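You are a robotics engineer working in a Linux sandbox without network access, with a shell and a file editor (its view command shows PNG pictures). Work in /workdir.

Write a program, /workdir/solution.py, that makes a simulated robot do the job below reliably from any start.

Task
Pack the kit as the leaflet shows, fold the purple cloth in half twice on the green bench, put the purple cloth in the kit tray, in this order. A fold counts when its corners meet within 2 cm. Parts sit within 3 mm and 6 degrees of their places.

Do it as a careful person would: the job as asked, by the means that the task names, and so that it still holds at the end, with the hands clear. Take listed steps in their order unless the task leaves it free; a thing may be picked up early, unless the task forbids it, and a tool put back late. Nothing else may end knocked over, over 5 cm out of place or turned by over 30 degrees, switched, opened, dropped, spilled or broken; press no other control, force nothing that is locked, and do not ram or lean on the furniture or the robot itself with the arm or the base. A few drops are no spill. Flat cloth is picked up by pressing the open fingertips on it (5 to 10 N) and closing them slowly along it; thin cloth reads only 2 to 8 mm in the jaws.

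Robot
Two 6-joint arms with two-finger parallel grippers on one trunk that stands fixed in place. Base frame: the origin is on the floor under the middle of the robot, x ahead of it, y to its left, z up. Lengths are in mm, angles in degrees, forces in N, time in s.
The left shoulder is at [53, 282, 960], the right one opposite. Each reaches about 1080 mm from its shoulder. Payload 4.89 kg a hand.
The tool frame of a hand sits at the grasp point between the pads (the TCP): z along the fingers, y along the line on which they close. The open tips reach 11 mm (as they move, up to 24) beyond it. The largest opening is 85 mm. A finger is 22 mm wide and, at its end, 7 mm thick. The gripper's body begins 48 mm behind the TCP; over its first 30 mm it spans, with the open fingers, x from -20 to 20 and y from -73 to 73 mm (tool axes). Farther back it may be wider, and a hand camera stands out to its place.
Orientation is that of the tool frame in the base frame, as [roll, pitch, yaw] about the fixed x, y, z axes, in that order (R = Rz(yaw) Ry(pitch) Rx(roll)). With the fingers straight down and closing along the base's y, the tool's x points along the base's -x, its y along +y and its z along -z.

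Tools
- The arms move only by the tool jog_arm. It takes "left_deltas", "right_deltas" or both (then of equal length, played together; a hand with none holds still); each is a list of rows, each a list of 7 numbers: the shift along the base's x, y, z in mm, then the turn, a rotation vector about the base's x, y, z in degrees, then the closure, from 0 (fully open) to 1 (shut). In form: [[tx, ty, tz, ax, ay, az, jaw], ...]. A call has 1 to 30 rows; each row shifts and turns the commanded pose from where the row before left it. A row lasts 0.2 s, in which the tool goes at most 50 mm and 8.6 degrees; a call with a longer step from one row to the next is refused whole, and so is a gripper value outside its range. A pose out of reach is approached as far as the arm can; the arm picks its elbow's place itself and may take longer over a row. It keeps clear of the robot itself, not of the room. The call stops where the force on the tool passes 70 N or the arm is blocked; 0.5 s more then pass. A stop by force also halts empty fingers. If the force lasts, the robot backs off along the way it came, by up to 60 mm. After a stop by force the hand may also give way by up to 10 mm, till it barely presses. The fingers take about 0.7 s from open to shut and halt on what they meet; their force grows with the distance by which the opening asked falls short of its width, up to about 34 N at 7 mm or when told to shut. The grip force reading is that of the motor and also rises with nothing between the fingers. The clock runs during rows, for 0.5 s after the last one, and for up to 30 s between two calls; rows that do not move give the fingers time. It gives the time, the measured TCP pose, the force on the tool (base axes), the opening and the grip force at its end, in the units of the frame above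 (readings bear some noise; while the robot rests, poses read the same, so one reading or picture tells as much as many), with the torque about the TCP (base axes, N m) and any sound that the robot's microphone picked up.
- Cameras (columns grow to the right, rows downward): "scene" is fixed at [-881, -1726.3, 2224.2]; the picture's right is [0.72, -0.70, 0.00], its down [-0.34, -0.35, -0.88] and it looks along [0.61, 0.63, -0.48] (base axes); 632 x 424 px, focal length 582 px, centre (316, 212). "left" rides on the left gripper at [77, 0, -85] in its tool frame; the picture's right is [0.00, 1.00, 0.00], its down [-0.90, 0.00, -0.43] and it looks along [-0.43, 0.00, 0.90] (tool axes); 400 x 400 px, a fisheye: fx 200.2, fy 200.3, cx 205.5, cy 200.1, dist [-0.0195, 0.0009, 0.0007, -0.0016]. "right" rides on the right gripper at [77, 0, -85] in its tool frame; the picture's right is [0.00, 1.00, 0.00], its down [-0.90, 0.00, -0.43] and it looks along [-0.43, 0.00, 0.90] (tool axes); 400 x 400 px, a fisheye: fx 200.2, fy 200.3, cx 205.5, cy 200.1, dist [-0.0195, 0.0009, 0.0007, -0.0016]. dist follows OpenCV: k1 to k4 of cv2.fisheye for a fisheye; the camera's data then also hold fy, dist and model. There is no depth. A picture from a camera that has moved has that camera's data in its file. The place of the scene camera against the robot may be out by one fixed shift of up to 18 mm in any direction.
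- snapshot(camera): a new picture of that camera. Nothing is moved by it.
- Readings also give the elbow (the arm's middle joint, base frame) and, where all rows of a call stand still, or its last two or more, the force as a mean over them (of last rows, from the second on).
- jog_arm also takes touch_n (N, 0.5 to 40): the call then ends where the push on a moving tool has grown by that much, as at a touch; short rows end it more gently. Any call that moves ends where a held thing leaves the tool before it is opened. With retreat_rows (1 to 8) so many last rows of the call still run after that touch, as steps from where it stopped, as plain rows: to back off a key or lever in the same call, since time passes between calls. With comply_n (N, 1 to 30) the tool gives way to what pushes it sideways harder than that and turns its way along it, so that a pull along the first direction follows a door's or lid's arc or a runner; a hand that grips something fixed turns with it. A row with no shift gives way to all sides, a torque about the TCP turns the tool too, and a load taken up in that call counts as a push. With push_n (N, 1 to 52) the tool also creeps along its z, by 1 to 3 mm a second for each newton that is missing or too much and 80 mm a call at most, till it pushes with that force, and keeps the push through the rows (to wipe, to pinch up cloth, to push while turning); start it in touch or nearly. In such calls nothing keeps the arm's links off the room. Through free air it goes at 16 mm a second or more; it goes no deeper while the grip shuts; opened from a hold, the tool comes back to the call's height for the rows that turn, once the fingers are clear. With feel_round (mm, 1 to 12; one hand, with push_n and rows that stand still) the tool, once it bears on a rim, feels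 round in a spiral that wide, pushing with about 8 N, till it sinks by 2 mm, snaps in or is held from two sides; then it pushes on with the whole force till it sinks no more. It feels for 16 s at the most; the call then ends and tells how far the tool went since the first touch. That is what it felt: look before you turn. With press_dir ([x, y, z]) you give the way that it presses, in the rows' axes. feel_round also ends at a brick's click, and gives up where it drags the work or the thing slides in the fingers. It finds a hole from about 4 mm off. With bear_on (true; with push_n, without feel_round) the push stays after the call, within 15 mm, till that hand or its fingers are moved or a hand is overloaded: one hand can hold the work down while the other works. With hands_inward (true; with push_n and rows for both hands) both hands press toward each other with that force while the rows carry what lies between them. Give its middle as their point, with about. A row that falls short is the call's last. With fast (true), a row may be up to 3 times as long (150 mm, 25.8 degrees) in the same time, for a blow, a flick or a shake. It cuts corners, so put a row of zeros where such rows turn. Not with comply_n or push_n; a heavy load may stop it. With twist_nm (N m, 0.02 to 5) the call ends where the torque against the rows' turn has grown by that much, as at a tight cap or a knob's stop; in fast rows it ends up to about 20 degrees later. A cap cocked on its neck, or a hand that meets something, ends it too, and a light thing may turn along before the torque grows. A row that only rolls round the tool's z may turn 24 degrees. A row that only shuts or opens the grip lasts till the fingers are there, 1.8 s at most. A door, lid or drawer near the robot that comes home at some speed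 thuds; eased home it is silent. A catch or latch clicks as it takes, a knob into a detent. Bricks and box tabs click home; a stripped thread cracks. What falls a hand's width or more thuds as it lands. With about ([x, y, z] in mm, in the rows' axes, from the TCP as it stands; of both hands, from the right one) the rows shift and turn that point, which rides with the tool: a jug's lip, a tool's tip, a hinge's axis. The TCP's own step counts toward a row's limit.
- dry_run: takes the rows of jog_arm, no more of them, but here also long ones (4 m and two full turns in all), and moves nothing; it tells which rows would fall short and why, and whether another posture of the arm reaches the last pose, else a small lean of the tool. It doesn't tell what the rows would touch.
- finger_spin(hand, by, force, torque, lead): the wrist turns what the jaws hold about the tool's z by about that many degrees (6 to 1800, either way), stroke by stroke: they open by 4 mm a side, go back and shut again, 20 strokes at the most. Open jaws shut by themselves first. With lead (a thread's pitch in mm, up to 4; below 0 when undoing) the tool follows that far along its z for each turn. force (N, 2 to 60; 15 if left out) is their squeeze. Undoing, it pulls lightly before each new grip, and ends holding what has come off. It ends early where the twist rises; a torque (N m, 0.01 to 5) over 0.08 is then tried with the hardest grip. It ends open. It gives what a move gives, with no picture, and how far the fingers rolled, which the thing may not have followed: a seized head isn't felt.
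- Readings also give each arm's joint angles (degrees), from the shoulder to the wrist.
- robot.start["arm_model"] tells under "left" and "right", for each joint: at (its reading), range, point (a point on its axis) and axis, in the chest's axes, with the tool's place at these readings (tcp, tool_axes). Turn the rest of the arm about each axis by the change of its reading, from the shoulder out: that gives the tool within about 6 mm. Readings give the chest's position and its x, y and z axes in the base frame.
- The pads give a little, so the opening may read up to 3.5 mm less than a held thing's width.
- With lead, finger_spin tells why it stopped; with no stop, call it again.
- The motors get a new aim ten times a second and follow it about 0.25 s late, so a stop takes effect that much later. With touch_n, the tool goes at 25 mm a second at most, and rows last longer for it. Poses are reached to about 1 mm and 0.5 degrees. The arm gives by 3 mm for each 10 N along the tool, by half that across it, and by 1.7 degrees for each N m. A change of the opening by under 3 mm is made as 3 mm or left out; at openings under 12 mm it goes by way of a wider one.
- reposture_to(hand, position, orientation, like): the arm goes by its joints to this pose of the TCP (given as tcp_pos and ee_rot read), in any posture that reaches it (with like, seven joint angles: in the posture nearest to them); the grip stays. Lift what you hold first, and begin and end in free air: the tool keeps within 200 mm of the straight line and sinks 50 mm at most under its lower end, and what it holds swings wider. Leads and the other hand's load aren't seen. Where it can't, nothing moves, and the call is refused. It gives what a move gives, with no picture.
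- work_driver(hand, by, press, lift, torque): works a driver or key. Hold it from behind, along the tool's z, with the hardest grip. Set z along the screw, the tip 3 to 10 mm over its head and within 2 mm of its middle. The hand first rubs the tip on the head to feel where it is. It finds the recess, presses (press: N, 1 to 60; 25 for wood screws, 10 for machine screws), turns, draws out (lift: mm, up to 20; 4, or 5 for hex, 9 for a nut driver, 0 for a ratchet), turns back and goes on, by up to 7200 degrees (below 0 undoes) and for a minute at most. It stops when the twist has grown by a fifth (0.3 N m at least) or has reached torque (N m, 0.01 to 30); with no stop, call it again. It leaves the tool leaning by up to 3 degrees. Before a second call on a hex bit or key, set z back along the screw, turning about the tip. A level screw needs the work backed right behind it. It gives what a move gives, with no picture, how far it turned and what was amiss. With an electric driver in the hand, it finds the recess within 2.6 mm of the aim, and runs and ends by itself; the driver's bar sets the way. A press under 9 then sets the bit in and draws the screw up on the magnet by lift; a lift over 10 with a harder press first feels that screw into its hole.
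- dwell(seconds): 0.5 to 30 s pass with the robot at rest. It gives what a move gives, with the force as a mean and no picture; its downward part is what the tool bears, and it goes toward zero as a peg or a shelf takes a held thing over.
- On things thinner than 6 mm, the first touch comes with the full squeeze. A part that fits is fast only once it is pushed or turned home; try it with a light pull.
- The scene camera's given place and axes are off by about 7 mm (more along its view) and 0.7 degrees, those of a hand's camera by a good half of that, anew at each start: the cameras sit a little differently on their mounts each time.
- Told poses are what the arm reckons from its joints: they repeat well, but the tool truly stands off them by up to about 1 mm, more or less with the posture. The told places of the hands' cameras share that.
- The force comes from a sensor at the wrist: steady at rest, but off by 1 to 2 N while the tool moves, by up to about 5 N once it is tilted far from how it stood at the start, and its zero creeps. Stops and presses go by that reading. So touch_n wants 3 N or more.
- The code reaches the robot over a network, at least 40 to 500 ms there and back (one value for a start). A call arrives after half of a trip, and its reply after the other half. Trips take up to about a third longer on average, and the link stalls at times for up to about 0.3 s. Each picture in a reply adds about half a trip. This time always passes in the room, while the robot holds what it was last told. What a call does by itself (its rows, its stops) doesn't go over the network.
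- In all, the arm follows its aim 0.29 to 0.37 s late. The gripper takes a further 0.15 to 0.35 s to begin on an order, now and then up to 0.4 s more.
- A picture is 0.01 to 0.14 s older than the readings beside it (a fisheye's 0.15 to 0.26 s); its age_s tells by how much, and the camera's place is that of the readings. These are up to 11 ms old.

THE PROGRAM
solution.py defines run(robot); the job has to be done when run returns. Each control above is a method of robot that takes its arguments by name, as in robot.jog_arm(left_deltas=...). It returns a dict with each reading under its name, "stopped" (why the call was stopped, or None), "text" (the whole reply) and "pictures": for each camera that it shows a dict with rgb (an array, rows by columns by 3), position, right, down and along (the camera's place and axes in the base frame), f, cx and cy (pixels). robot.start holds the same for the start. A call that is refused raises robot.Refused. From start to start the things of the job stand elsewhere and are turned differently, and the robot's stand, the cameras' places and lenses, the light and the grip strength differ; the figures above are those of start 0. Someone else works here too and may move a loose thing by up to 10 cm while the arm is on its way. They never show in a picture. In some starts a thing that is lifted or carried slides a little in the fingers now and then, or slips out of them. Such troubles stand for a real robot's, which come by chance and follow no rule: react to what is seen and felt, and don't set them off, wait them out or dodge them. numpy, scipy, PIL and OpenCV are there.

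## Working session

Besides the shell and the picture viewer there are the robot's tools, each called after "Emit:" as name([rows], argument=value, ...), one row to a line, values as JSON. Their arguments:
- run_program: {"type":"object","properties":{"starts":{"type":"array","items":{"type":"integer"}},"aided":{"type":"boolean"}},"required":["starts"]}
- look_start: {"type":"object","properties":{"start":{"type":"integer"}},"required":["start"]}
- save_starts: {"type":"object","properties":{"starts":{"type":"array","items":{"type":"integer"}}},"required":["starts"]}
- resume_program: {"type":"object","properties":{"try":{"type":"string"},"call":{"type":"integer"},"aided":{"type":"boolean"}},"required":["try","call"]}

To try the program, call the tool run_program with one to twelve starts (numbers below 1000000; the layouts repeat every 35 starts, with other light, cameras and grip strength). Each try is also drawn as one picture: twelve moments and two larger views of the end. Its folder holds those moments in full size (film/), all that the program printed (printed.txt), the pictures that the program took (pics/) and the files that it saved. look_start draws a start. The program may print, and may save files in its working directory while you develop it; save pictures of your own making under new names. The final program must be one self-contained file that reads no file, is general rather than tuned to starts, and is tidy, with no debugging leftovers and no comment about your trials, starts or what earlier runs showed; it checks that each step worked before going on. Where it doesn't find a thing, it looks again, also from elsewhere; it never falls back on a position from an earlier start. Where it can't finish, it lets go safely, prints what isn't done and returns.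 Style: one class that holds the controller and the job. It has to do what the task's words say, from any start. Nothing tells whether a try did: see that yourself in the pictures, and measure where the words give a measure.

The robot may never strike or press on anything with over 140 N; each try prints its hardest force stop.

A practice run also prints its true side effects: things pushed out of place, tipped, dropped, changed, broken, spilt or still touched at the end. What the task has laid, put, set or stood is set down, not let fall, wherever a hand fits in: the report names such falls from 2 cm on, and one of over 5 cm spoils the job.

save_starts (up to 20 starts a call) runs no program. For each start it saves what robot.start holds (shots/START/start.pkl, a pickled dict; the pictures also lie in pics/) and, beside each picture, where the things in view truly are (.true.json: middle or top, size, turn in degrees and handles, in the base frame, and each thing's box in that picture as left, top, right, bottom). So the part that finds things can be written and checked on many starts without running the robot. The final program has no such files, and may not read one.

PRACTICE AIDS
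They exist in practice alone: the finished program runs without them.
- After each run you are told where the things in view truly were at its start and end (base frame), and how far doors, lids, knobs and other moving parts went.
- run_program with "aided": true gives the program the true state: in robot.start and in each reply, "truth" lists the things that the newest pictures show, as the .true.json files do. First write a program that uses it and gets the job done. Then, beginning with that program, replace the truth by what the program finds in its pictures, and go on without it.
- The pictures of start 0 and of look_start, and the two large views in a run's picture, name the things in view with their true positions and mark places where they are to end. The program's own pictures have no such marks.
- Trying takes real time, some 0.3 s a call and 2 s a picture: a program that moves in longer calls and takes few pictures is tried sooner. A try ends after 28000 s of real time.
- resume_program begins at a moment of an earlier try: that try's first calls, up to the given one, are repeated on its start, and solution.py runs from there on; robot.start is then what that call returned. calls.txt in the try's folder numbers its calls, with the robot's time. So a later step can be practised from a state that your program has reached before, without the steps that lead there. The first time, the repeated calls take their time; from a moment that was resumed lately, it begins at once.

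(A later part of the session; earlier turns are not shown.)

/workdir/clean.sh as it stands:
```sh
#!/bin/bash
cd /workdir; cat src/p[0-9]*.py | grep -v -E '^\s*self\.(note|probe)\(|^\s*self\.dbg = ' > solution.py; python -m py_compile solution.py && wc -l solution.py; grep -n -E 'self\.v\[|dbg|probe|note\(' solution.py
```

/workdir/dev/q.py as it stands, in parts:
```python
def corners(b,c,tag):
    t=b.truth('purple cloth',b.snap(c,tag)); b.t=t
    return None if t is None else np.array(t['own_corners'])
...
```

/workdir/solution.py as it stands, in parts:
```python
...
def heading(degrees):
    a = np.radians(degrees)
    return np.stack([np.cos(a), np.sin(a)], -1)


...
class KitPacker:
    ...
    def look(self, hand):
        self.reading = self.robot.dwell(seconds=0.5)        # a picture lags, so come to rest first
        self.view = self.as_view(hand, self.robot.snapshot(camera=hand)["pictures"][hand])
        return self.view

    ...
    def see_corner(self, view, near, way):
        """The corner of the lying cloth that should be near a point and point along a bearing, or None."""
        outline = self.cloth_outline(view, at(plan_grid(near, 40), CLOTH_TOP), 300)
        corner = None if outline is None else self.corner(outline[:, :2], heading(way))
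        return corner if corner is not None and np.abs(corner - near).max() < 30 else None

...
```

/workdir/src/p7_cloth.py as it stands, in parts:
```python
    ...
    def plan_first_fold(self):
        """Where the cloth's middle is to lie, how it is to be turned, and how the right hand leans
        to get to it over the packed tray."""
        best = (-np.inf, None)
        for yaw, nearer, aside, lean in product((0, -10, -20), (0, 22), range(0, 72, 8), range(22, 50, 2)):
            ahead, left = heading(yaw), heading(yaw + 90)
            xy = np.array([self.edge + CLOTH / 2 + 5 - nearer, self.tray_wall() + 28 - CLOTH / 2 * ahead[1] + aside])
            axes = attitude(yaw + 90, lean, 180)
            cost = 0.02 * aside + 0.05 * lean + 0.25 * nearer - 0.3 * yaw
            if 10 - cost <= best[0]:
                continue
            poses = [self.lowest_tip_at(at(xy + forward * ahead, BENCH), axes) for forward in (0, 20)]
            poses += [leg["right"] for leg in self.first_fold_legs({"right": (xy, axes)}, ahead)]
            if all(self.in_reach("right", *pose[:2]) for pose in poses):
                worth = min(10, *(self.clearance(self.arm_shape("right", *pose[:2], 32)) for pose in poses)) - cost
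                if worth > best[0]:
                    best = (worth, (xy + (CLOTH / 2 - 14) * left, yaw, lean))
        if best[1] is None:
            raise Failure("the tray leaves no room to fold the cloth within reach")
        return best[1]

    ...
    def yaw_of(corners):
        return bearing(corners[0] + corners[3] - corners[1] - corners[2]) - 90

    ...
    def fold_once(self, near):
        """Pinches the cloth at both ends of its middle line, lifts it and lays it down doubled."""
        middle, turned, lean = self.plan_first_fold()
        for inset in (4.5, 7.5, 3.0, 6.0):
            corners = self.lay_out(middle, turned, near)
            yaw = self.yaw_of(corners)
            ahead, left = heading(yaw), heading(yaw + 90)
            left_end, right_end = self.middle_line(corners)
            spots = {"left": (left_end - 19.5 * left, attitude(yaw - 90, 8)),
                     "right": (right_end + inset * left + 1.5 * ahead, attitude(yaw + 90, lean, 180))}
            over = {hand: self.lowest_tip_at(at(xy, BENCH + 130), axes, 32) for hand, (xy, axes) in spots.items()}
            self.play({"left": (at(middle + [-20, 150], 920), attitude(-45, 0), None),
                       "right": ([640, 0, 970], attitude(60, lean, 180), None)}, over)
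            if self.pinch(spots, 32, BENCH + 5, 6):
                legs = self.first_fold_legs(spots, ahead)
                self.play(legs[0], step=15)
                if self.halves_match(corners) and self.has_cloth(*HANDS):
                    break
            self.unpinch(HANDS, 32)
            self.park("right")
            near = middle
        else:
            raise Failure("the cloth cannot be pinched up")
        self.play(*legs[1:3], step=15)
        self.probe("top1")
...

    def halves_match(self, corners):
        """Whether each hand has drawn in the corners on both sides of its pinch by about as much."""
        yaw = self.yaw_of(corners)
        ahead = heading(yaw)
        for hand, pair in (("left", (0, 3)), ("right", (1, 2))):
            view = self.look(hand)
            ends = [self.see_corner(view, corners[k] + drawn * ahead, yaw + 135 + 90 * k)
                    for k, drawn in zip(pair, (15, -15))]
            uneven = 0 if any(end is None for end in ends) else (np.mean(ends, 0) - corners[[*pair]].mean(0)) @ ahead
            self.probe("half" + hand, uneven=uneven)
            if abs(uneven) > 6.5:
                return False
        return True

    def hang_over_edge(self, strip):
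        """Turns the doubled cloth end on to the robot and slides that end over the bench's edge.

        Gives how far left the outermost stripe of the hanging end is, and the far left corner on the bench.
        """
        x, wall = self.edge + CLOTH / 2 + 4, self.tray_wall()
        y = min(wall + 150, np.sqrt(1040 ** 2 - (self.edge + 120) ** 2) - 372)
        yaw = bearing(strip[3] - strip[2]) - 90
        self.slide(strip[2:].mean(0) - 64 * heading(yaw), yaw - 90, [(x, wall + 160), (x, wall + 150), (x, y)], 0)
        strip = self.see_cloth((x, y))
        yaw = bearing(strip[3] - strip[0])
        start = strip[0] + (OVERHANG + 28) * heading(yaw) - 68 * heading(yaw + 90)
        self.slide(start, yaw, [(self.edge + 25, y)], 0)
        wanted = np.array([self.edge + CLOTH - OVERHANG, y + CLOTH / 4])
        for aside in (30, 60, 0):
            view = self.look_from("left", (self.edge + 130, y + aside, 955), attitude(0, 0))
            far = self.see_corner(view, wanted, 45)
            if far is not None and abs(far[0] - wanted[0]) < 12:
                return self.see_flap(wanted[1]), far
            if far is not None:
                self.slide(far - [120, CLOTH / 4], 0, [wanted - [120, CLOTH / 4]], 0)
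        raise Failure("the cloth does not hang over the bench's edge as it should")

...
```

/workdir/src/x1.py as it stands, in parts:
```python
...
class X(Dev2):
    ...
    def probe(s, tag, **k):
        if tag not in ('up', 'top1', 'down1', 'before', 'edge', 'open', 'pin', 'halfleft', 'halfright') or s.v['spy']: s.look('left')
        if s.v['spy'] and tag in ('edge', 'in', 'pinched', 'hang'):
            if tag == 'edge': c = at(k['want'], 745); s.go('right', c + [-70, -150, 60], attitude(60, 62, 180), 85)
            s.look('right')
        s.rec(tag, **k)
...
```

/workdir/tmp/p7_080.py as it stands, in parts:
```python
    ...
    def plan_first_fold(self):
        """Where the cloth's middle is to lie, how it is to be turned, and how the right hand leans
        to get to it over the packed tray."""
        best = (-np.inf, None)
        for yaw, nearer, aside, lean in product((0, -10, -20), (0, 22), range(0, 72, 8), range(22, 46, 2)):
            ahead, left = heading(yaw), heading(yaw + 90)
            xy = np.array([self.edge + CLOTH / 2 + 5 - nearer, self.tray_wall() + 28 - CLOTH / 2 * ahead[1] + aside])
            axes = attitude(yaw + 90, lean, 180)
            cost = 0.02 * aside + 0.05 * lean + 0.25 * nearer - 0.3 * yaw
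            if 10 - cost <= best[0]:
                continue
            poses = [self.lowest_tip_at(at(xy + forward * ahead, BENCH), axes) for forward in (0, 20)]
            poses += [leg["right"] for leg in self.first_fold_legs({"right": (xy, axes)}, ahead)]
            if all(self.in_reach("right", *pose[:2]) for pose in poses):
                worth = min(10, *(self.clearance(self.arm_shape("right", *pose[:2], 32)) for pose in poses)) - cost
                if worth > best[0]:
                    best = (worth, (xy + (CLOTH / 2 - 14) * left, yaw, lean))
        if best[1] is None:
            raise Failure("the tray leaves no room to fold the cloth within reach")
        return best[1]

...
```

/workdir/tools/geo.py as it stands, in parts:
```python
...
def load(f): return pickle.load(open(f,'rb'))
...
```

```bash
cd /workdir && cat src/p0_head.py src/p1_move.py src/p9_run.py
```

```text
"""Packs the sewing kit as its leaflet shows, folds the cloth twice and lays it in the tray."""
import re
from dataclasses import dataclass
from functools import cache
from itertools import combinations, product

import cv2
import numpy as np
from scipy import ndimage
from scipy.optimize import least_squares, linear_sum_assignment
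from scipy.spatial.transform import Rotation

HANDS = ("left", "right")
UP = np.array([0.0, 0.0, 1.0])
SIDE = {"left": 1, "right": -1}
SHOULDER = {hand: np.array([60.0, 420.0 * SIDE[hand], 960.0]) for hand in HANDS}
ROLL = {"left": 0, "right": 180}            # the right hand works with its camera on top
CAMERA = np.array([77.0, 0.0, -85.0])       # a hand's camera in its tool frame
FINGER_TIP = 24.0                           # how far shut fingers reach beyond the TCP

# Sizes of the things, in mm. In the tray's frame u runs along the rack, to the right as the
# leaflet draws it, and v from the cloth's compartment toward the rack.
BENCH = 740.0
BENCH_TINT = np.array([-0.24, -0.13])       # see chroma
EDGE_BAND = 10.5        # the bare wood in front of the bench's green top
TRAY_HALF = np.array([112.0, 145.0])
TRAY_RIM, RACK_TOP, PEG_TOP, TRAY_FLOOR = BENCH + 38, BENCH + 24, BENCH + 58, BENCH + 5
HOLE_RADIUS = 11.75
SLOTS_U = 42.0 * np.arange(-2, 3)
COMPARTMENT_V, COMPARTMENT_HALF, DIVIDER_V = -59.0, np.array([106.0, 80.0]), 24.0
KINDS = {               # bite: how far below its top a part is held
    "spool": dict(radius=17.0, height=52.0, row_v=111.5, bite=8.0, seat=RACK_TOP),
    "tube": dict(radius=12.0, height=56.0, row_v=50.0, bite=5.0, seat=TRAY_FLOOR),
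}
CLOTH, CLOTH_TOP = 262.0, BENCH + 1     # a side of the open cloth, and the level of its face
LEAFLET_LEAN = 28.0
DRAWING_LEVEL = BENCH + 56      # the middle of the leaflet's drawing of the kit from above

# Ways of looking and of handling.
LEAFLET_SEARCH = 980.0  # how far ahead the search for the leaflet begins
CARRY = BENCH + 86      # the level of a carried part's foot: over everything on the bench
PAD_SPOTS = ((0, 7), (0, 13), (4, 17))      # where on a pad to take a part: across it, along it
JAW_PLAY = 3.0          # between each open finger and a part
LYING_WAY = 230.0       # where the top of a lying part points for the right hand to stand it up most easily
LYING_MATCH = 0.15      # the least match that counts as a lying part
SURVEY = (              # places for the right camera over the loose parts, each with the hand's bearing
    ((760, -190, 1060), 25), ((790, -290, 1010), 80), ((720, -90, 1010), 40), ((870, -190, 1010), 35),
    ((660, -260, 1010), 25), ((780, -420, 1010), 60), ((840, -300, 990), 25), ((840, -90, 990), 60),
    ((680, -150, 990), 90))
OVERHANG = 65.0         # how far the once folded cloth hangs over the bench's edge to be taken
CORNER_OUT = 28.0       # how far the twice folded cloth's loose corners stick out there, and which way
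CORNER_WAY = 150.0
CORNER_GRASP = -50.0    # the bearing of the left hand's fingers as they take those corners
DOWNWARD = [0, 0, -1]


class Failure(Exception):
    """A step could not be done."""


@dataclass
class View:
    """A hand camera's picture, with the place and the axes (as rows) that it was taken from."""
    rgb: np.ndarray
    origin: np.ndarray
    axes: np.ndarray
    lens: dict


@dataclass(eq=False)
class Part:
    """A spool or a tube: where it stands, on which level, and the slot that it belongs in."""
    kind: str
    colour: np.ndarray
    xy: np.ndarray
    foot: float = BENCH
    slot: int = -1
    seated: bool = False

    @property
    def radius(self):
        return KINDS[self.kind]["radius"]

    @property
    def height(self):
        return KINDS[self.kind]["height"]

    @property
    def top(self):
        return self.foot + self.height

    @property
    def opening(self):
        return 2 * (self.radius + JAW_PLAY)


def unit(v):
    return np.asarray(v, float) / np.linalg.norm(v)


def at(xy, z):
    """Points of the plan, raised to the height z."""
    xy = np.asarray(xy, float)[..., :2]
    return np.concatenate([xy, np.broadcast_to(z, xy.shape[:-1])[..., None]], -1)


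def heading(degrees):
    a = np.radians(degrees)
    return np.stack([np.cos(a), np.sin(a)], -1)


def bearing(v):
    return float(np.degrees(np.arctan2(v[1], v[0])))


def turn(axis, degrees):
    return Rotation.from_rotvec(np.asarray(axis, float) * degrees, degrees=True).as_matrix()


def attitude(toward, lean, roll=0):
    """Tool axes for fingers that lean toward a bearing.

    With no roll they close across that bearing, and the camera is below the leaning hand.
    """
    return turn(UP, toward) @ turn([0, -1, 0], lean) @ turn(UP, roll) @ np.diag([-1.0, 1.0, -1.0])


def plan_grid(middle, half):
    """A square of points around a middle, a millimetre apart."""
    span = np.arange(-half, half + 1.0)
    return np.stack(np.meshgrid(span, span, indexing="ij"), -1) + middle[:2]


def disc(radius):
    return cv2.getStructuringElement(cv2.MORPH_ELLIPSE, (2 * radius + 1, 2 * radius + 1))


def chroma(rgb):
    """Red and blue against green, as log ratios: the colour apart from the light's strength."""
    log = np.log(np.maximum(rgb, 0) + 10.0)
    return log[..., [0, 2]] - log[..., 1:2]


def warmth(rgb):
    return chroma(rgb) @ np.float32([1, -1])


def yellowness(rgb):
    return np.minimum(rgb[..., 0], rgb[..., 1]) - rgb[..., 2]


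PARKED = {"left": ([600, 520, 1030], attitude(0, 0)), "right": ([640, -330, 1000], attitude(50, 20, 180))}


class KitPacker:
    """The controller of the two arms and the job that they do."""

    def __init__(self, robot):
        self.robot = robot
        self.reading = robot.start
        self.gap = {hand: 85.0 for hand in HANDS}
        self.mount = {hand: np.zeros(6) for hand in HANDS}
        self.gains = {}
        self.busy = "right"
        self.parts, self.bench_spots = [], []
        self.leaflet_foot = LEAFLET_SEARCH
        self.view = self.tray_middle = self.tray_axes = self.edge = self.square = None

    # ------------------------------------------------------------------ moving

    def pose(self, hand):
        axes = Rotation.from_euler("xyz", self.reading[hand + "_ee_rot"], degrees=True).as_matrix()
        return np.array(self.reading[hand + "_tcp_pos"], float), axes

    def play(self, *legs, step=45.0, twist=8.0, **options):
        """Moves through the legs and tells whether the hands got to the end of them.

        A leg maps hands to (position, axes, gap), where None keeps what is; under "rows" it may
        name the least number of rows that it lasts.
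        """
        hands = [hand for hand in HANDS if any(hand in leg for leg in legs)]
        now = {hand: (*self.pose(hand), self.gap[hand]) for hand in hands}
        rows, owners = {hand: [] for hand in hands}, []
        for number, leg in enumerate(legs):
            count, changes = leg.get("rows", 1), {}
            for hand in hands:
                old = now[hand]
                new = now[hand] = [o if n is None else n for o, n in zip(old, leg.get(hand, old))]
                shift = np.asarray(new[0], float) - old[0]
                swing = Rotation.from_matrix(new[1] @ old[1].T).as_rotvec(degrees=True)
                count = int(np.ceil(max(count, np.linalg.norm(shift) / step, np.linalg.norm(swing) / twist)))
                changes[hand] = np.r_[shift, swing], old[2], new[2]
            owners += [number] * count
            for hand, (change, old_gap, new_gap) in changes.items():
                for gap in np.linspace(old_gap, new_gap, count + 1)[1:]:
                    rows[hand].append([*(change / count).tolist(), float(np.clip(1 - gap / 85, 0, 1))])
        for first in range(0, len(owners), 30):
            deltas = {hand + "_deltas": rows[hand][first:first + 30] for hand in hands}
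            self.reading = self.robot.jog_arm(**deltas, **options)
            stop = self.reading["stopped"] or ""
            row = re.search(r"row (\d+)", stop)
            last = min(first + (int(row[1]) if row else 30), len(owners)) - 1
            for hand in hands:
                self.gap[hand] = 85 * (1 - rows[hand][last][6])
            if "left the tool" in stop:         # also told when fingers only leave the cloth that they touched
                rest = legs[owners[last]:]
                return self.play({**dict.fromkeys(hands, (None, None, None)), **rest[0]}, *rest[1:],
                                 step=step, twist=twist, **options)
            if stop or any("out of reach" in key for key in self.reading):
                return False
        return True

    def go(self, hand, position=None, axes=None, gap=None, rows=1, **options):
        return self.play({hand: (position, axes, gap), "rows": rows}, **options)

    def settle(self, hand, position, axes):
        """Takes out what is left of a move's error."""
        for _ in range(3):
            here, turned = self.pose(hand)
            if (np.linalg.norm(here - position) < 0.3
                    and Rotation.from_matrix(turned @ axes.T).magnitude() < np.radians(0.2)):
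                break
            self.go(hand, position, axes, rows=2)

    def look(self, hand):
        self.reading = self.robot.dwell(seconds=0.5)        # a picture lags, so come to rest first
        self.view = self.as_view(hand, self.robot.snapshot(camera=hand)["pictures"][hand])
        return self.view

    def look_from(self, hand, place, axes):
        """Brings the hand's camera to a place, or as near to it as the arm gets, and looks."""
        self.go(hand, np.asarray(place, float) - axes @ CAMERA, axes)
        return self.look(hand)

    @staticmethod
    def wrist_at(hand, position, axes):
        """The forearm's end and the wrist's next joint, both from the shoulder, and the wrist's roll at a pose."""
        wrist = position - 241.8 * axes[:, 2] - SHOULDER[hand]
        aside = np.degrees(np.arcsin(min(133.7 / np.hypot(*wrist[:2]), 1)))
        forward = at(heading(bearing(wrist) + SIDE[hand] * aside), 0)
        link = unit(np.cross(axes[:, 2], np.cross(UP, forward)))
        joint = wrist - 100 * link
        roll = np.degrees(np.arctan2(axes[:, 1] @ link, -axes[:, 0] @ link))
        return at((joint @ forward) * forward, joint[2]), joint, roll

    def in_reach(self, hand, position, axes):
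        """Whether the arm gets to the pose without being stretched out or wound up at the wrist."""
        forearm, _, roll = self.wrist_at(hand, position, axes)
        return bool(np.linalg.norm(forearm) < 803 and -120 < roll < 170)

    # ------------------------------------------------------------------ the job

    def let_go(self):
        """Sets down what a hand may hold, opens the hands and lifts them clear."""
        for hand in HANDS:
            here = self.pose(hand)[0]
            if self.gap[hand] < 1 and self.reading[hand + "_finger_gap"] > 0.7 and here[2] > BENCH + 30:
                self.go(hand, at(here, BENCH + 30), step=5, touch_n=5)
            self.go(hand, gap=max(self.gap[hand], 45))
            if self.edge is not None and here[2] < BENCH:
                self.go(hand, self.pose(hand)[0] - 90 * self.pose(hand)[1][:, 2], step=20)
            self.rise(hand, CARRY + 80)

    def work(self):
        steps = {"packing the kit": self.pack_kit, "folding the cloth": self.fold_cloth,
                 "putting the cloth in the tray": self.stow_cloth}
        for number, step in enumerate(steps.values()):
            try:
                step()
            except Exception as trouble:        # whatever has gone wrong, the hands are to end safe
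                print(f"Not done: {', '.join(list(steps)[number:])} ({trouble}).")
                self.let_go()
                return
        print("The kit is packed, and the folded cloth lies in the tray.")


def run(robot):
    KitPacker(robot).work()
```

```bash
cd /workdir && cat src/p5_kit.py src/p6_cloth_see.py; python - <<'E'
import pickle,numpy as np
A=pickle.load(open('/workdir/tmp/w31.pkl','rb'))
for n,o,t in A:
    for r in o: print(n.replace('start',''),' '.join(f'{x:5.1f}' for x in r),'' if np.isnan(t[0]) else ' '.join(f'{x:.0f}' for x in t))
E
```

```text
    # ------------------------------------------------------------------ packing the kit

    def park(self, hand):
        self.rise(hand, CARRY + 30)
        self.go(hand, *PARKED[hand], 85)

    def rise(self, hand, level):
        here = self.pose(hand)[0]
        return here[2] >= level or self.go(hand, at(here, level), step=30)

    def spot_part(self, view, part, radius):
        """The middle of a part's top if it shows within some distance of where it should be."""
        for xy, colour in self.find_tops(view, part.kind, part.foot, part.xy, radius + 20):
            if self.identify(Part(part.kind, colour, xy)) is part and np.linalg.norm(xy - part.xy) < radius:
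                return xy
        return None

    def take(self, hand, part, axes, grip):
        """Closes the fingers on a standing part and lifts it; False if it is not there."""
        def tcp(above=0.0):
            return at(part.xy, part.top + above) - axes @ grip

        self.rise(hand, CARRY + 30)
        self.go(hand, at(tcp(), CARRY + 35), axes, part.opening + 20)
        xy = self.spot_part(self.look(hand), part, 12)
        if xy is None:
            return False
        part.xy = xy
        self.go(hand, tcp(28), axes, part.opening, rows=3)
        xy = self.spot_part(self.look(hand), part, 5)
        if xy is None:
            return False
        part.xy = xy
        self.go(hand, tcp(28), axes)
        if not self.go(hand, tcp(), axes, step=5, touch_n=6):
            self.rise(hand, CARRY + 30)
            return False
        self.settle(hand, tcp(), axes)
        self.go(hand, gap=0)
        if abs(self.reading[hand + "_finger_gap"] - 2 * part.radius) > 4:
            self.release(hand, part.opening)
            return False
        return self.go(hand, tcp(CARRY - part.foot), step=25)

    def holds(self, hand, part):
        return self.reading[hand + "_finger_gap"] > 2 * part.radius - 6

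    def insert(self, hand, part, axes, grip):
        """Stands the held part on its peg or in its hole and lets go; False if it is lost on the way."""
        seat = KINDS[part.kind]["seat"]
        behind = heading(bearing(axes[:, 0]))       # stop short of the rack, so that the part does not hide it
        for distance in (85, 120, 60):
            self.go(hand, at(self.slot_place("tube", part.slot) - distance * behind, CARRY + part.height)
                    - axes @ grip, axes, step=35)
            view = self.look(hand)
            if not self.holds(hand, part):
                return False
            if self.track_tray(view, self.slot_place(part.kind, part.slot)):
                break
            self.find_tray(hand)
        else:
            raise Failure("the rack is not to be made out")
        here, turned = self.pose(hand)
        top = here + turned @ grip
        xy = self.fit_circle(view, part.kind, top, top[2])
        self.dbg = None if xy is None else (xy - top[:2]).round(1)
        if xy is not None:
            grip = turned.T @ (at(xy, top[2]) - here)

        def tcp(foot):
            return at(self.slot_place(part.kind, part.slot), foot + part.height) - axes @ grip

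        entry = (PEG_TOP if part.kind == "spool" else RACK_TOP) + 5
        self.play({hand: (tcp(CARRY), axes, None)}, {hand: (tcp(entry), axes, None)}, step=20)
        self.settle(hand, tcp(entry), axes)
        self.go(hand, tcp(seat - 3), axes, step=3, touch_n=5)
        self.note("down", hand, self.pose(hand)[0] - tcp(seat))
        if self.pose(hand)[0][2] > tcp(seat + 4)[2] and self.holds(hand, part):
            self.go(hand, rows=10, push_n=8, press_dir=[0, 0, -1], feel_round=4)
            self.note("felt", hand, self.pose(hand)[0] - tcp(seat))
        self.release(hand, part.opening)
        return True

    def release(self, hand, opening):
        self.go(hand, gap=opening)
        self.go(hand, self.pose(hand)[0] + 55 * UP, step=20)

    def is_seated(self, hand, part):
        """Checks by sight that the part stands in its slot, and notes that."""
        self.track_tray(self.look(hand), self.slot_place(part.kind, part.slot))
        placed = Part(part.kind, part.colour, self.slot_place(part.kind, part.slot), KINDS[part.kind]["seat"])
        xy = self.fit_circle(self.view, part.kind, placed.xy, placed.top)
        self.note("seated", hand, None if xy is None else self.tray_axes @ (xy - placed.xy))
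        if xy is not None and np.linalg.norm(xy - placed.xy) < 3.5:
            part.xy, part.foot, part.seated = placed.xy, placed.foot, True
        return part.seated

    def use(self, hand):
        """Gets the other hand out of the way."""
        if hand != self.busy:
            self.park(self.busy)
            self.busy = hand

    def set_down(self, hand, tcp, axes, opening):
        """Brings the held part over a pose, lowers it till it touches and lets go."""
        self.go(hand, tcp + 90 * UP, axes, step=35)
        self.go(hand, tcp - 4 * UP, axes, step=4, touch_n=5)
        self.release(hand, opening)

    def stand_up(self, part, xy):
        """Stands up a part that lies near xy; False if it is not there or cannot be got at."""
        def unwind(gap=None):       # by way of the middle of the wrist's range
            self.rise("right", CARRY + 45)
            self.go("right", (self.pose("right")[0] + [760, -180, 900]) / 2, attitude(-15, 0), gap)

        for _ in range(4):
            foot = float(self.level_at(xy))
            match, xy, way = self.find_lying(self.look_down_at(xy), part, foot, 65)
            if match < LYING_MATCH or any(other is not part and np.linalg.norm(other.xy - xy) < other.radius + 6
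                                          for other in self.parts):
                return False
            part.xy, part.foot = xy, foot
            plan = self.plan_righting(part, way)
            self.note("righting", "right", [match * 100, *xy, way] + ([plan[2], *plan[3], plan[4]] if plan else []))
            if plan is None:
                return False
            (tcp, axes), put, opening, spot, upright = plan
            unwind(opening)
            self.play(*({"right": (tcp + up * UP, axes, None)} for up in (110, 62)))
            self.go("right", tcp - 2 * UP, axes, step=4, touch_n=6)
            self.go("right", gap=0)
            held = self.holds("right", part)
            if held:
                unwind()
                self.set_down("right", *put, opening)
                xy = spot
            else:
                self.release("right", opening)
            unwind(85)
            if held and upright:
                part.xy, part.foot = spot, float(self.level_at(spot))
                return True
        return False

    def shift(self, part, spots, next_hand=None):
        """Stands a loose part on the first of some spots that the right hand can bring it to, and from which
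        next_hand, if one is named, can pack it. Tells whether it has done so."""
        for xy in spots:
            there = Part(part.kind, part.colour, xy, float(self.level_at(xy)), part.slot)
            plan = self.plan_transfer("right", part, there.xy, there.foot)
            if plan and (next_hand is None or self.plan_packing(next_hand, there)):
                take, put, grip = plan
                self.use("right")
                if not self.take("right", part, take, grip):
                    return False
                self.set_down("right", at(there.xy, there.top) - put @ grip, put, part.opening)
                part.xy, part.foot = there.xy, there.foot
                return True
        return False

    def hand_over(self, part):
        """Stands a part in the tray's empty compartment, where the left hand can take it over."""
        return self.shift(part, self.on_tray([-40, 0, -40, 30, -70], [-40, -50, -70, -60, -60]), "left")

    def make_room(self, part):
        """Moves the loose neighbours that hem a part in to free spots."""
        for other in self.parts:
            if other is not part and not other.seated and np.linalg.norm(other.xy - part.xy) < 60:
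                self.shift(other, [xy for xy in self.bench_spots + [self.on_tray(0, COMPARTMENT_V)]
                                   if self.clearance(at([xy], BENCH)) > 45])

    def plan_packing(self, hand, part):
        return self.plan_transfer(hand, part, self.slot_place(part.kind, part.slot), KINDS[part.kind]["seat"])

    def pack_part(self, part):
        for _ in range(8):
            hand, plan = next(((hand, plan) for hand in ("right", "left") if (plan := self.plan_packing(hand, part))),
                              (None, None))
            if plan is None:
                if self.hand_over(part):
                    continue
            else:
                take, put, grip = plan
                self.use(hand)
                try:
                    if (self.take(hand, part, take, grip) and self.insert(hand, part, put, grip)
                            and self.is_seated(hand, part)):
                        return
                except Failure:
                    self.set_down(hand, at(part.xy, part.top) - take @ grip, take, part.opening)
                    raise
            self.use("right")
            self.go("right", gap=85)
            was = part.xy
            self.find_again(part)
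            if np.linalg.norm(part.xy - was) < 5:
                self.make_room(part)
        raise Failure(f"a {part.kind} does not go into its place")

    def pack_kit(self):
        self.calibrate("left")
        self.play({"left": (*PARKED["left"], None), "right": ([700, -220, 1000], attitude(-70, 0), None)},
                  {"right": ([720, -100, 980], attitude(50, 25, 180), None)})
        self.calibrate("right")
        self.read_leaflet(self.find_parts())
        for kind in KINDS:
            for part in sorted((part for part in self.parts if part.kind == kind),
                               key=lambda part: -self.slot_place(kind, part.slot)[1]):
                self.pack_part(part)
        self.use("left")

    # ------------------------------------------------------------------ seeing the cloth

    @staticmethod
    def purple(image):
        tint = chroma(image)
        return (tint[..., 1] > np.maximum(tint[..., 0], 0.26)) & (tint[..., 0] > 0)

    def cloth_outline(self, view, points, least=4000):
        """Those of a plane's grid of points that lie on the cloth's outline; None if no cloth shows."""
        image = self.sample(view, points)
        tint, purple = chroma(image), self.purple(image)
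        labels = ndimage.label(cv2.morphologyEx(purple.astype(np.uint8), cv2.MORPH_CLOSE, disc(6)))[0]
        body = labels == np.bincount(labels[purple], minlength=2)[1:].argmax() + 1
        if body.sum() < least:
            return None
        bench = (tint[..., 0] < -0.15) & (tint[..., 1] > -0.45)
        blue = image[..., 2] - image[..., 1] * (np.exp(np.median(tint[bench, 1])) if bench.sum() > 200 else 0.85)
        hem = (cv2.dilate(body.astype(np.uint8), disc(9)) > 0) & (blue > 0.45 * np.median(blue[body & purple]))
        whole = cv2.morphologyEx((body | hem).astype(np.uint8), cv2.MORPH_CLOSE, disc(3))
        outline = max(cv2.findContours(whole, cv2.RETR_EXTERNAL, cv2.CHAIN_APPROX_NONE)[0], key=cv2.contourArea)
        return points[outline[:, 0, 1], outline[:, 0, 0]]

    @staticmethod
    def corner(outline, direction):
        """The corner of an outline that points in a direction."""
        reach = outline @ direction
        return np.average(outline, 0, np.exp(reach - reach.max())) + 4.0 * direction

    def cloth_corners(self, view, middle, half, z=CLOTH_TOP):
        """The corners of the lying cloth: near left, near right, far right, far left; or None."""
        outline = self.cloth_outline(view, at(plan_grid(middle, half), z))
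        if outline is None or np.abs(outline[:, :2] - middle[:2]).max() > half - 2:
            return None
        yaw = (cv2.minAreaRect(outline[:, :2].astype(np.float32))[2] + 45) % 90 - 45
        return np.array([self.corner(outline[:, :2], way) for way in heading(yaw + np.array([135, 225, 315, 45]))])

    def see_cloth(self, near=None, height=240):
        """The corners of the cloth on the bench, from a view that is right above it and shows all of it."""
        places = [] if near is None else [at(near, BENCH + height) - [15, 0, 0]]
        places += [(800, 400, 1060), (720, 300, 1080), (760, 540, 1080), (880, 330, 1040)]
        self.go("left", gap=85)
        for place in places:
            for _ in range(3):
                view = self.look_from("left", place, attitude(0, 0))
                corners = self.cloth_corners(view, view.origin, 330)
                if corners is None:
                    break
                middle, nearest = corners.mean(0), corners[:, 0].min()
                if (np.linalg.norm(middle - view.origin[:2]) < 70
                        and view.origin[0] - nearest < 0.61 * (view.origin[2] - BENCH)):
                    return corners
                place = (min(middle[0], nearest + 0.5 * height), middle[1], BENCH + height)
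        raise Failure("the cloth is not to be seen")

    def stripes_lie_across(self, corners):
        """Whether the newest view shows the open cloth's stripes running from left to right."""
        share = np.linspace(0.1, 0.9, 160)[:, None]
        left, right = (corners[near] + share * (corners[far] - corners[near]) for near, far in ((0, 3), (1, 2)))
        light = self.sample(self.view, at(left[:, None] + share * (right - left)[:, None], CLOTH_TOP))[..., 1]
        return np.abs(np.diff(light, axis=0)).mean() > np.abs(np.diff(light, axis=1)).mean()

    def middle_line(self, corners):
        """Where the line across the open cloth's middle meets its wavy left and right side, in the newest view."""
        middle, yaw = corners.mean(0), self.yaw_of(corners)
        outline = self.cloth_outline(self.view, at(plan_grid(middle, 200), CLOTH_TOP))[:, :2]
        along, across = heading(np.array([yaw, yaw + 90])) @ (outline - middle).T
        return [middle + np.median(across[(np.abs(along) < 16) & (side * across > 0)]) * heading(yaw + 90)
                for side in (1, -1)]

    def find_edge(self, y):
        """Finds how far ahead the bench's near edge is, from right above it."""
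        x = 615.0
        for shift in (0, 60, -60, 120):
            view = self.look_from("left", (x, y + shift, 960), attitude(0, 0))
            image, grid = self.plan_view(view, BENCH, view.origin, 130)
            green = np.linalg.norm(chroma(image) - BENCH_TINT, axis=-1) < 0.13
            if green.mean() < 0.05:
                x += 60
                continue
            level = image[..., 1] - image[..., 0]
            top = ndimage.binary_opening(level > 0.4 * np.median(level[green]), np.ones((7, 1)))
            starts = grid[top.argmax(0), 0, 0][top.any(0)]
            x = float(np.percentile(starts, 30))
            if abs(x - view.origin[0]) < 40 and np.mean(np.abs(starts - x) < 4) > 0.35:
                self.edge = x - EDGE_BAND
                return
        raise Failure("the bench's edge is not to be seen")

    def see_flap(self, y):
        """How far left the outermost stripe is, of the cloth's end that hangs over the bench's edge near y."""
        for back, aside in ((120, 0), (130, 25), (110, -20)):
            view = self.look_from("left", (self.edge - back, y + aside, 875), attitude(0, 0))
            ys = y + np.arange(-60, 61.0)
            points = np.stack(np.broadcast_arrays(self.edge - 3, ys[:, None], BENCH - np.arange(16, 32.0)), -1)
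            band = self.sample(view, points).mean(1)
            cloth = ndimage.binary_opening(chroma(band)[:, 1] > 0.2, np.ones(15))
            light = ndimage.white_tophat(band[:, 1] + band[:, 2], 11) * ndimage.binary_dilation(cloth, iterations=9)
            stripes, count = ndimage.label(light > 0.4 * light.max())
            if count and not cloth[-10]:
                return float(np.average(ys, weights=light * (stripes == count)))
        raise Failure("the hanging end of the cloth is not to be seen")

    def see_corner(self, view, near, way):
        """The corner of the lying cloth that should be near a point and point along a bearing, or None."""
        outline = self.cloth_outline(view, at(plan_grid(near, 40), CLOTH_TOP), 300)
        corner = None if outline is None else self.corner(outline[:, :2], heading(way))
        return corner if corner is not None and np.abs(corner - near).max() < 30 else None

073_106  -2.3  -7.8  -3.8  -0.3  -8.6  -5.0 1 -7 2 -9 16
073_117  -0.8  -5.4  -5.2   0.2  -6.6  -6.3 2 -5 3 -8 12
073_12  -0.7  -9.1  -7.7   0.3  -8.7  -7.5 1 -7 1 -8 11
073_31   0.3  -5.2  -4.0   0.8  -6.3  -6.0 2 -5 3 -6 15
073_36  -1.1  -5.7  -5.7   0.4  -5.9  -6.7 1 -5 3 -7 13
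073_82  -1.1  -4.8  -6.3  -0.2  -5.6  -5.9 2 -5 0 -7 12
073_86  -0.8  -7.2  -5.8  -0.4  -7.3  -5.5 2 -6 4 -8 14
073_87  -1.4  -7.6  -3.8   0.6  -7.9  -6.5 1 -6 1 -9 10
074_200  -0.4  -6.2  -5.0   0.4  -6.6  -4.7 
074_202  -1.5  -8.3  -3.1   2.2  -8.8  -3.4 
074_203  -0.4  -6.3  -3.6   0.8  -6.6  -4.3 
074_204  -1.8  -7.0  -5.4   1.4  -8.4  -3.0 
074_205  -2.8  -4.8  -2.1   0.4  -6.8  -4.2 
074_206  -0.8  -6.9  -5.8   0.1  -8.2  -8.2 
074_207  -1.3  -7.7  -4.2   2.3  -9.3  -4.8 
074_208  -1.0  -7.4  -4.1   0.1  -6.6  -4.2 
074_209  -0.4  -8.1  -3.1   1.2  -8.7  -5.3 
074_210  -1.1  -6.8  -0.7  -0.2  -7.1  -4.1 
074_211  -1.3  -4.9  -1.7  -0.5  -5.1  -4.0 
075_212  -1.8  -5.7  -5.9  -0.7  -5.4  -8.5 
075_213  -1.4  -6.4  -2.8  -0.5  -6.6  -4.4 
075_214  -1.0  -5.9  -4.6   0.9  -6.2  -6.8 
075_215  -1.5  -7.1  -5.3  -0.7  -5.7  -6.4 
075_217  -1.1  -7.2  -6.0   0.0  -7.3  -5.2 
075_218  -1.6  -7.6  -3.6   0.2  -7.4  -6.5 
075_219  -0.5  -6.5  -4.1   0.5  -6.1  -6.0 
075_220  -1.8  -6.2  -3.7   0.3  -8.1  -6.5 
075_222  -0.1  -8.1  -5.5   1.7  -7.6  -5.8 
075_223  -0.6  -6.3  -3.2   1.5  -7.6  -5.4 
078_224  -1.1  -7.0  -4.2  -0.3  -6.4  -5.1 
078_225  -1.9  -8.2  -4.3  -0.7  -8.1  -5.6 
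078_226   0.0  -8.3  -7.4   0.7  -7.4  -4.9 
078_227  -1.1  -7.4  -3.1   0.8  -6.5  -5.1 
078_228  -0.8  -5.0  -2.3  -0.3  -4.8  -5.3 
078_229  -2.3 -12.4  -4.4   5.6 -16.0  -6.2 
078_230  -3.1  -5.9  -2.4   0.5  -7.1  -5.1 
078_231  -0.1  -7.2  -3.3   1.6  -7.4  -7.4 
078_232  -0.2  -6.5  -4.9   0.9  -7.0  -6.3 
078_233   0.5  -4.7  -3.4  -0.0  -6.5  -4.5 
078_234  -3.8  -6.8  -3.2  -0.0  -8.6  -5.6 
078_235  -0.4  -5.9  -3.1   0.1  -7.4  -4.7 
```

```bash
cd /workdir && PYTHONPATH=tools python - <<'E'
p='src/p7_cloth.py'
s=open(p).read()
def rep(a,b):
    global s
    assert s.count(a)==1,a
    s=s.replace(a,b)
rep("range(22, 50, 2)","range(22, 46, 2)")
rep("for inset in (4.5, 7.5, 3.0, 6.0):","for inset, leeway in ((4.5, 1), (7.5, 1), (3.0, 1.2), (6.0, 1.6)):")
rep("if self.halves_match(corners) and","if self.mismatch(corners) < leeway and")
a=s.index("    def halves_match"); b=s.index("    def hang_over_edge")
s=s[:a]+'''    def mismatch(self, corners):
        """How unevenly the hands have drawn in the corners on the two sides of their pinches,
        along the cloth or across it; 1 is about what a fold can bear."""
        yaw, worst = self.yaw_of(corners), 0.0
        ahead, left = heading(yaw), heading(yaw + 90)
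        for hand, pair in (("left", [0, 3]), ("right", [1, 2])):
            view = self.look(hand)
            near, far = (self.see_corner(view, corners[k] + drawn * ahead, yaw + 135 + 90 * k)
                         for k, drawn in zip(pair, (15, -15)))
            if near is not None and far is not None:
                along = ((near + far) / 2 - corners[pair].mean(0)) @ ahead
                worst = max(worst, abs(along) / 5.5, abs((near - far) @ left) / 11.5)
            self.probe("half" + hand, uneven=worst)
        return worst

'''+s[b:]
open(p,'w').write(s)
E
./clean.sh; awk 'length>120' solution.py; diff keep/solution_078.py solution.py; grep -n "lean" runs/078_*229*/printed.txt | head -3; cat src/p3_plan.py
```

```text
1541 solution.py
1212c1212
<         for yaw, nearer, aside, lean in product((0, -10, -20), (0, 22), range(0, 72, 8), range(22, 50, 2)):
---
>         for yaw, nearer, aside, lean in product((0, -10, -20), (0, 22), range(0, 72, 8), range(22, 46, 2)):
1270c1270
<         for inset in (4.5, 7.5, 3.0, 6.0):
---
>         for inset, leeway in ((4.5, 1), (7.5, 1), (3.0, 1.2), (6.0, 1.6)):
1283c1283
<                 if self.halves_match(corners) and self.has_cloth(*HANDS):
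---
>                 if self.mismatch(corners) < leeway and self.has_cloth(*HANDS):
1302,1306c1302,1307
<     def halves_match(self, corners):
<         """Whether each hand has drawn in the corners on both sides of its pinch by about as much."""
<         yaw = self.yaw_of(corners)
<         ahead = heading(yaw)
<         for hand, pair in (("left", (0, 3)), ("right", (1, 2))):
---
>     def mismatch(self, corners):
>         """How unevenly the hands have drawn in the corners on the two sides of their pinches,
>         along the cloth or across it; 1 is about what a fold can bear."""
>         yaw, worst = self.yaw_of(corners), 0.0
>         ahead, left = heading(yaw), heading(yaw + 90)
>         for hand, pair in (("left", [0, 3]), ("right", [1, 2])):
1308,1313c1309,1314
<             ends = [self.see_corner(view, corners[k] + drawn * ahead, yaw + 135 + 90 * k)
<                     for k, drawn in zip(pair, (15, -15))]
<             uneven = 0 if any(end is None for end in ends) else (np.mean(ends, 0) - corners[[*pair]].mean(0)) @ ahead
<             if abs(uneven) > 6.5:
<                 return False
<         return True
---
>             near, far = (self.see_corner(view, corners[k] + drawn * ahead, yaw + 135 + 90 * k)
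>                          for k, drawn in zip(pair, (15, -15)))
>             if near is not None and far is not None:
>                 along = ((near + far) / 2 - corners[pair].mean(0)) @ ahead
>                 worst = max(worst, abs(along) / 5.5, abs((near - far) @ left) / 11.5)
>         return worst
    # ------------------------------------------------------------------ planning grasps

    def on_tray(self, u, v):
        return self.tray_middle + np.stack(np.broadcast_arrays(u, v), -1) @ self.tray_axes

    def slot_place(self, kind, slot):
        return self.on_tray(SLOTS_U[slot], KINDS[kind]["row_v"])

    def level_at(self, xy):
        """The level on which a thing would stand at these points: the bench, the tray's floor or its rack."""
        uv = (xy - self.tray_middle) @ self.tray_axes.T
        in_hole = np.hypot(np.abs(uv[..., :1] - SLOTS_U).min(-1), uv[..., 1] - KINDS["tube"]["row_v"]) < 5
        sunk = in_hole | (uv[..., 1] < DIVIDER_V)
        return np.select([(np.abs(uv) > TRAY_HALF).any(-1), sunk], [BENCH, TRAY_FLOOR], RACK_TOP)

    @staticmethod
    @cache
    def hand_shape(gap):
        """Points on the outside of a hand, in its tool frame."""
        half = gap / 2
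        blocks = [  # half width, inner and outer side, from and to along the fingers
            (11, half, half + 7, -15, 22), (9, half + 7, half + 13, -15, 13), (14, half + 5, half + 22, -30, -18),
            (18, half, half + 30, -48, -32), (20, 0, max(half + 30, 62), -78, -48), (42, 0, 45, -160, -80),
            (60, 0, 60, -290, -170)]
        points = [[x, side * y, z] for width, inner, outer, back, front in blocks for side in (-1, 1)
                  for x in (-width, 0, width) for y in (inner, outer) for z in np.linspace(back, front, 5)]
        return np.array(points + [CAMERA + 22 * side * d for d in np.eye(3) for side in (-1, 1)])

    def wrist_shape(self, hand, position, axes):
        """Points on the underside of an arm's wrist, in the room, when its hand is at a pose."""
        forearm, joint, _ = self.wrist_at(hand, position, axes)
        around = 62 * heading(np.arange(-50, 51, 25)) @ [-UP, unit(at(forearm, 0))]
        return SHOULDER[hand] + (np.linspace(1.3 * forearm - 0.3 * joint, joint, 7)[:, None] + around).reshape(-1, 3)

    def arm_shape(self, hand, position, axes, gap):
        """Points on the outside of a hand and its wrist, in the room."""
        return np.vstack([position + self.hand_shape(gap) @ axes.T, self.wrist_shape(hand, position, axes)])

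    def clearance(self, points, part=None, xy=None):
        """The room between points of an arm and everything but the part, which is to stand at xy."""
        posts = [(*other.xy, other.radius, other.top) for other in self.parts
                 if part is None or (other.kind, other.slot) != (part.kind, part.slot)]
        posts += [(*peg, 5, PEG_TOP) for peg in self.slot_place("spool", np.arange(5))
                  if xy is None or np.linalg.norm(peg - xy) > 10]
        posts = np.array(posts)[:, None]
        low = points[points[:, 2] < CARRY + 10]
        by_posts = np.maximum(np.linalg.norm(low[:, :2] - posts[..., :2], axis=-1) - posts[..., 2],
                              low[:, 2] - posts[..., 3])
        uv = (low[:, :2] - self.tray_middle) @ self.tray_axes.T
        outside = (np.abs(uv) - TRAY_HALF).max(1)
        inside = np.minimum(-outside - 6, np.abs(uv[:, 1] - DIVIDER_V) - 3)
        by_walls = np.maximum(np.maximum(outside, inside), low[:, 2] - TRAY_RIM)
        leaflet = self.leaflet_foot - 8 + (points[:, 2] - BENCH) * np.tan(np.radians(LEAFLET_LEAN))
        return float(min(by_posts.min(initial=99), by_walls.min(initial=99), (leaflet - points[:, 0]).min()))

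    def best_approach(self, hand, part, xy, top, lean, grip):
        """The most room that a hand can have with the part's top at a place, and its axes for that."""
        flipped = hand == "right"
        best = (-np.inf, None)
        for toward in range(10, 131, 5) if flipped else range(-120, 31, 5):
            axes = attitude(toward, lean, ROLL[hand])
            tcp = at(xy, top) - axes @ grip
            if self.in_reach(hand, tcp, axes) and self.in_reach(hand, tcp + 80 * UP, axes):
                room = self.clearance(self.arm_shape(hand, tcp, axes, part.opening), part, xy)
                room = min(room, 6) + 0.05 * min(room, 20) - 0.004 * abs(abs(toward) - 65)
                if room > best[0]:
                    best = (room, axes)
        return best

    def plan_transfer(self, hand, part, xy, foot):
        """How to take the part and stand it at xy: the tool's axes at either end, which have one
        lean so that the part stays upright, and the place of the part's top in the tool frame."""
        best = (1.0, None)
        flipped = hand == "right"
        for lean in range(15, 51, 5) if flipped else (5, 15, 25):
            up = attitude(0, lean, ROLL[hand])[2]
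            for rank, (across, along) in enumerate(PAD_SPOTS):
                grip = np.array([across if flipped else -across, 0, along]) + KINDS[part.kind]["bite"] * up
                room_to, put = self.best_approach(hand, part, xy, foot + part.height, lean, grip)
                if room_to > best[0]:
                    room_from, take = self.best_approach(hand, part, part.xy, part.top, lean, grip)
                    worth = min(room_from, room_to) - 0.03 * abs(lean - 35) - 0.7 * rank
                    if worth > best[0]:
                        best = (worth, (take, put, grip))
                        self.dbg = min(room_from, room_to), rank
        return best[1]

    def plan_righting(self, part, way):
        """How the right hand takes a part that lies with its top toward a bearing, by its sides or by its
        ends, and sets it down on a free spot: upright, or else lying so that it can be stood up from there.

        Gives the hand's poses at both ends, its opening, the spot and whether the part will stand; or None.
        """
        axis, middle = at(heading(way), 0), at(part.xy, part.foot + part.radius)
        body = np.array([end * part.height / 2 * axis + side * part.radius * np.cross(UP, axis)
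                         for end, side in product((-1, 0, 1), (-1, 1))])

        def room(tcp, axes, opening, *load):
            if not (self.in_reach("right", tcp, axes) and self.in_reach("right", tcp + 110 * UP, axes)):
                return -np.inf
            points = np.vstack([self.arm_shape("right", tcp, axes, opening), *load])
            floor = (points[:, 2] - self.level_at(points[:, :2])).min()
            return min(self.clearance(points, part), 5 * floor + 5, 8)

        takes = []
        for by_sides, lean, roll, shift, play in product((True, False), (0, 20, -20, 32, -32, 45, 55), (0, 180),
                                                         (6, -6, 14), (10, 6)):
            toward, opening = (way + 180, 2 * part.radius + play) if by_sides else (way + 90, part.height + play)
            axes = attitude(toward, lean, roll)
            tcp = self.lowest_tip_at(at(part.xy + shift * heading(toward), part.foot + 2), axes)[0]
            takes.append((room(tcp, axes, opening) + 0.6 * (play - 10), tcp, axes, opening, by_sides and lean > 30))
        takes.sort(key=lambda take: -take[0])
        spots = sorted(self.bench_spots + [self.on_tray(0, COMPARTMENT_V)], key=lambda spot: -self.clearance(
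            at([spot, spot + 60 * heading(LYING_WAY)], BENCH), part))
        upended = turn(np.cross(axis, UP), 90)
        for upright, least in ((True, 4), (False, 4), (True, 0), (False, -5)):
            swings = [turn(UP, yaw) @ upended for yaw in range(0, 360, 20)] if upright else [turn(UP, LYING_WAY - way)]
            for (room_from, tcp, axes, opening, can_upend), swing, spot in product(takes, swings, spots):
                if room_from > least and (can_upend or not upright):
                    there = at(spot, self.level_at(spot) + (part.height / 2 if upright else part.radius))
                    put = there + swing @ (tcp - middle), swing @ axes
                    if room(*put, opening, there + UP + 1.2 * body @ swing.T * [1, 1, 0.8]) > 4:
                        return (tcp, axes), put, opening, spot, upright
        return None
```

```bash
cd /workdir && cat src/x1.py | head -60; ls shots | wc -l; grep -l plan_first_fold tmp/*.py tools/*.py; cat tmp/w22.py
```

```text
import os, json
DEF = dict(ll=8, ins=0, g=32, stop="", full=0, spin=1, pats=[], px=45, py=48, spy=0)
def variant():
    for f in sorted(os.listdir('/workdir/tmp/q')):
        try: os.rename('/workdir/tmp/q/'+f,'/workdir/tmp/qd/'+f)
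        except OSError as e: continue
        v = json.load(open('/workdir/tmp/qd/'+f)); return {**DEF, **v}
    return DEF
LOG = {}
class Done(Exception): pass
class X(Dev2):
    def C(s):
        C = super().C(); return None if C is None else np.roll(C, s.v['spin'], 0)
    def rec(s, tag, **k):
        t = s.robot.truth.get('purple cloth')
        if tag in LOG: old = LOG.pop(tag); LOG[tag + '_' + str(old['call'])] = old
        LOG[tag] = dict(C=s.C(), t=t, L=s.pose('left'), R=s.pose('right'), gap=[s.reading[h + '_finger_gap'] for h in HANDS], E=s.edge, tray=(s.tray_middle, s.tray_axes), call=s.robot.calls, mount=s.mount['left'], **k)
        pickle.dump(LOG, open('log.pkl', 'wb'))
    def probe(s, tag, **k):
        if tag not in ('up', 'top1', 'down1', 'before', 'edge', 'open', 'pin', 'halfleft', 'halfright') or s.v['spy']: s.look('left')
        if s.v['spy'] and tag in ('edge', 'in', 'pinched', 'hang'):
            if tag == 'edge': c = at(k['want'], 745); s.go('right', c + [-70, -150, 60], attitude(60, 62, 180), 85)
            s.look('right')
        s.rec(tag, **k)
    def prc(s, tag, **k): s.rec(tag, **k); print(tag, spread(s.C()), end=' ')
    def see_flap(s, y):
        c = KitPacker.see_flap(s, y); s.rec('flap', seen=c); return c
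    def halves_match(s, *a): return KitPacker.halves_match(s, *a)
    def see_corner(s, *a): return KitPacker.see_corner(s, *a)
    def calibrate(s, h): KitPacker.calibrate(s, h)
    def find_edge(s, y): KitPacker.find_edge(s, y)
    def plan_first_fold(s): return KitPacker.plan_first_fold(s)
    def lay_out(s, *a):
        c = KitPacker.lay_out(s, *a); s.rec('flat', seen=c); return c
    def fold_once(s, near):
        c = KitPacker.fold_once(s, near); s.rec('f1', seen=c)
        if s.v['stop'] == 'f1': raise Done()
        return c
    def fold_twice(s, strip):
        c = KitPacker.fold_twice(s, strip); s.prc('f2', seen=c); return c
    def pat(s, i, s0, s1, g0, g1, f):
        C = s.C(); k = C[:, :2].mean(0); D = unit(k - s.robot.truth['purple cloth']['centre'][:2]); A = attitude(bearing(D), 0)
        s.press({'left': (k - s0 * D, A)}, g0, f, TRAY_FLOOR + 8)
        p = s.pose('left')[0]
        if s1 != s0 or g0 != g1: s.go('left', p + at((s0 - s1) * D, 0), None, g1, rows=8, push_n=f, press_dir=DOWNWARD)
        s.go('left', s.pose('left')[0] + 50 * UP, step=15)
        s.look_from('left', at(k - 60 * D, 930), A); s.prc(f'pat{i}')
    def cloth_only(s):
        LOG['v'] = s.v
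        s.calibrate('left')
        s.play({"left": ([600, 520, 1030], attitude(0, 0), None), "right": ([700, -220, 1000], attitude(-70, 0), None)}, {"right": ([600, -150, 960], attitude(50, 20, 180), None)})
        s.leaflet_foot = 980; s.fold_cloth(); s.stow_cloth()
        for i, v in enumerate(s.v['pats']): s.pat(i, *v)
SAVE = False
def resumed(d, robot):
    import glob
    for f in glob.glob('/workdir/runs/05[4-9]_*/log.pkl') + glob.glob('/workdir/runs/0[6-9]*/log.pkl'):
        L = pickle.load(open(f, 'rb'))
        if 'f2' in L and 'seen' in L['f2'] and np.allclose(L['f2']['L'][0], robot.start['left_tcp_pos'], atol=0.3):
            g = L['f2']; d.edge = g['E']; d.tray_middle, d.tray_axes = g['tray']; d.square = g['seen']; d.leaflet_foot = 980
37
tmp/final_backup.py
tmp/oldsol.py
tmp/p7_080.py
tmp/p7_straddle.py
tmp/t4.py
tmp/u5.py
tmp/w10.py
tmp/w30.py
import sys,glob,json; sys.path[:0]=['/workdir','/workdir/tools','/workdir/tmp']
import numpy as np, solution as N, oldsol as O
from multiprocessing import Pool
order={'spool':['black','red','teal','purple','white'],'tube':['yellow','pink','blue','orange','green']}
def kit(S,n):
    f=[f for m in (n,n+35) for f in glob.glob(f'/workdir/shots/{m}/**/*scene*.true.json',recursive=True)][0]
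    T=json.load(open(f))['things']; t=[t for t in T if t['name']=='kit tray' and 'centre' in t][0]; b=[t for t in T if t['name']=='green bench'][0]
    k=S.KitPacker.__new__(S.KitPacker); k.set_tray(np.array(t['centre'][:2]),t['yaw']); k.edge=b['top'][0]-283
    k.leaflet_foot=([t['centre'][0]-70 for t in T if 'leaflet' in t['name']]+[k.edge+385])[0]
    k.parts=[S.Part(kind,None,np.array(t['centre'][:2]),740.,order[kind].index([w for w in t['name'].split() if w in order[kind]][0])) for kind in S.KINDS for t in T if kind in t['name']]
    k.bench_spots=[p.xy for p in k.parts]
    return k
def rooms(k,hand,p,pl):
    take,put,grip=pl; xy=k.slot_place(p.kind,p.slot); top=N.KINDS[p.kind]['seat']+p.height
    return (k.clearance(k.arm_shape(hand,N.at(p.xy,p.top)-take@grip,take,p.opening),p,p.xy),k.clearance(k.arm_shape(hand,N.at(xy,top)-put@grip,put,p.opening),p,xy))
def one(n):
    k,o=kit(N,n),kit(O,n); out=[]
    for kind in N.KINDS:
        for i in sorted((i for i,p in enumerate(k.parts) if p.kind==kind),key=lambda i:-k.slot_place(kind,k.parts[i].slot)[1]):
            a,b=o.plan_packing('right',o.parts[i]),k.plan_packing('right',k.parts[i])
            out.append([n,kind=='tube',k.parts[i].slot,*(rooms(k,'right',k.parts[i],a) if a else (np.nan,)*2),*(rooms(k,'right',k.parts[i],b) if b else (np.nan,)*2),
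               np.nan if not(a and b) else np.degrees(np.arccos(-b[0][2,2]))-np.degrees(np.arccos(-a[0][2,2])), np.nan if not(a and b) else np.linalg.norm(a[2]-b[2])])
            for q in (k,o):
                p=q.parts[i]; p.xy,p.foot,p.seated=q.slot_place(kind,p.slot),N.KINDS[kind]['seat'],True
    return out
if __name__=='__main__':
    R=np.array(sum(Pool(2).map(one,range(35)),[]),float); np.set_printoptions(precision=1,suppress=True,linewidth=200)
    print('none old/new',np.isnan(R[:,3]).sum(),np.isnan(R[:,5]).sum())
    for c,name in ((3,'old take'),(4,'old put'),(5,'new take'),(6,'new put')): print(name,np.nanpercentile(R[:,c],[0,1,5,25,50]))
    print(R[(np.nan_to_num(R[:,3:7].min(1),nan=-9)<3)][:60]); print('changed',np.sum(R[:,8]>0.1))
```

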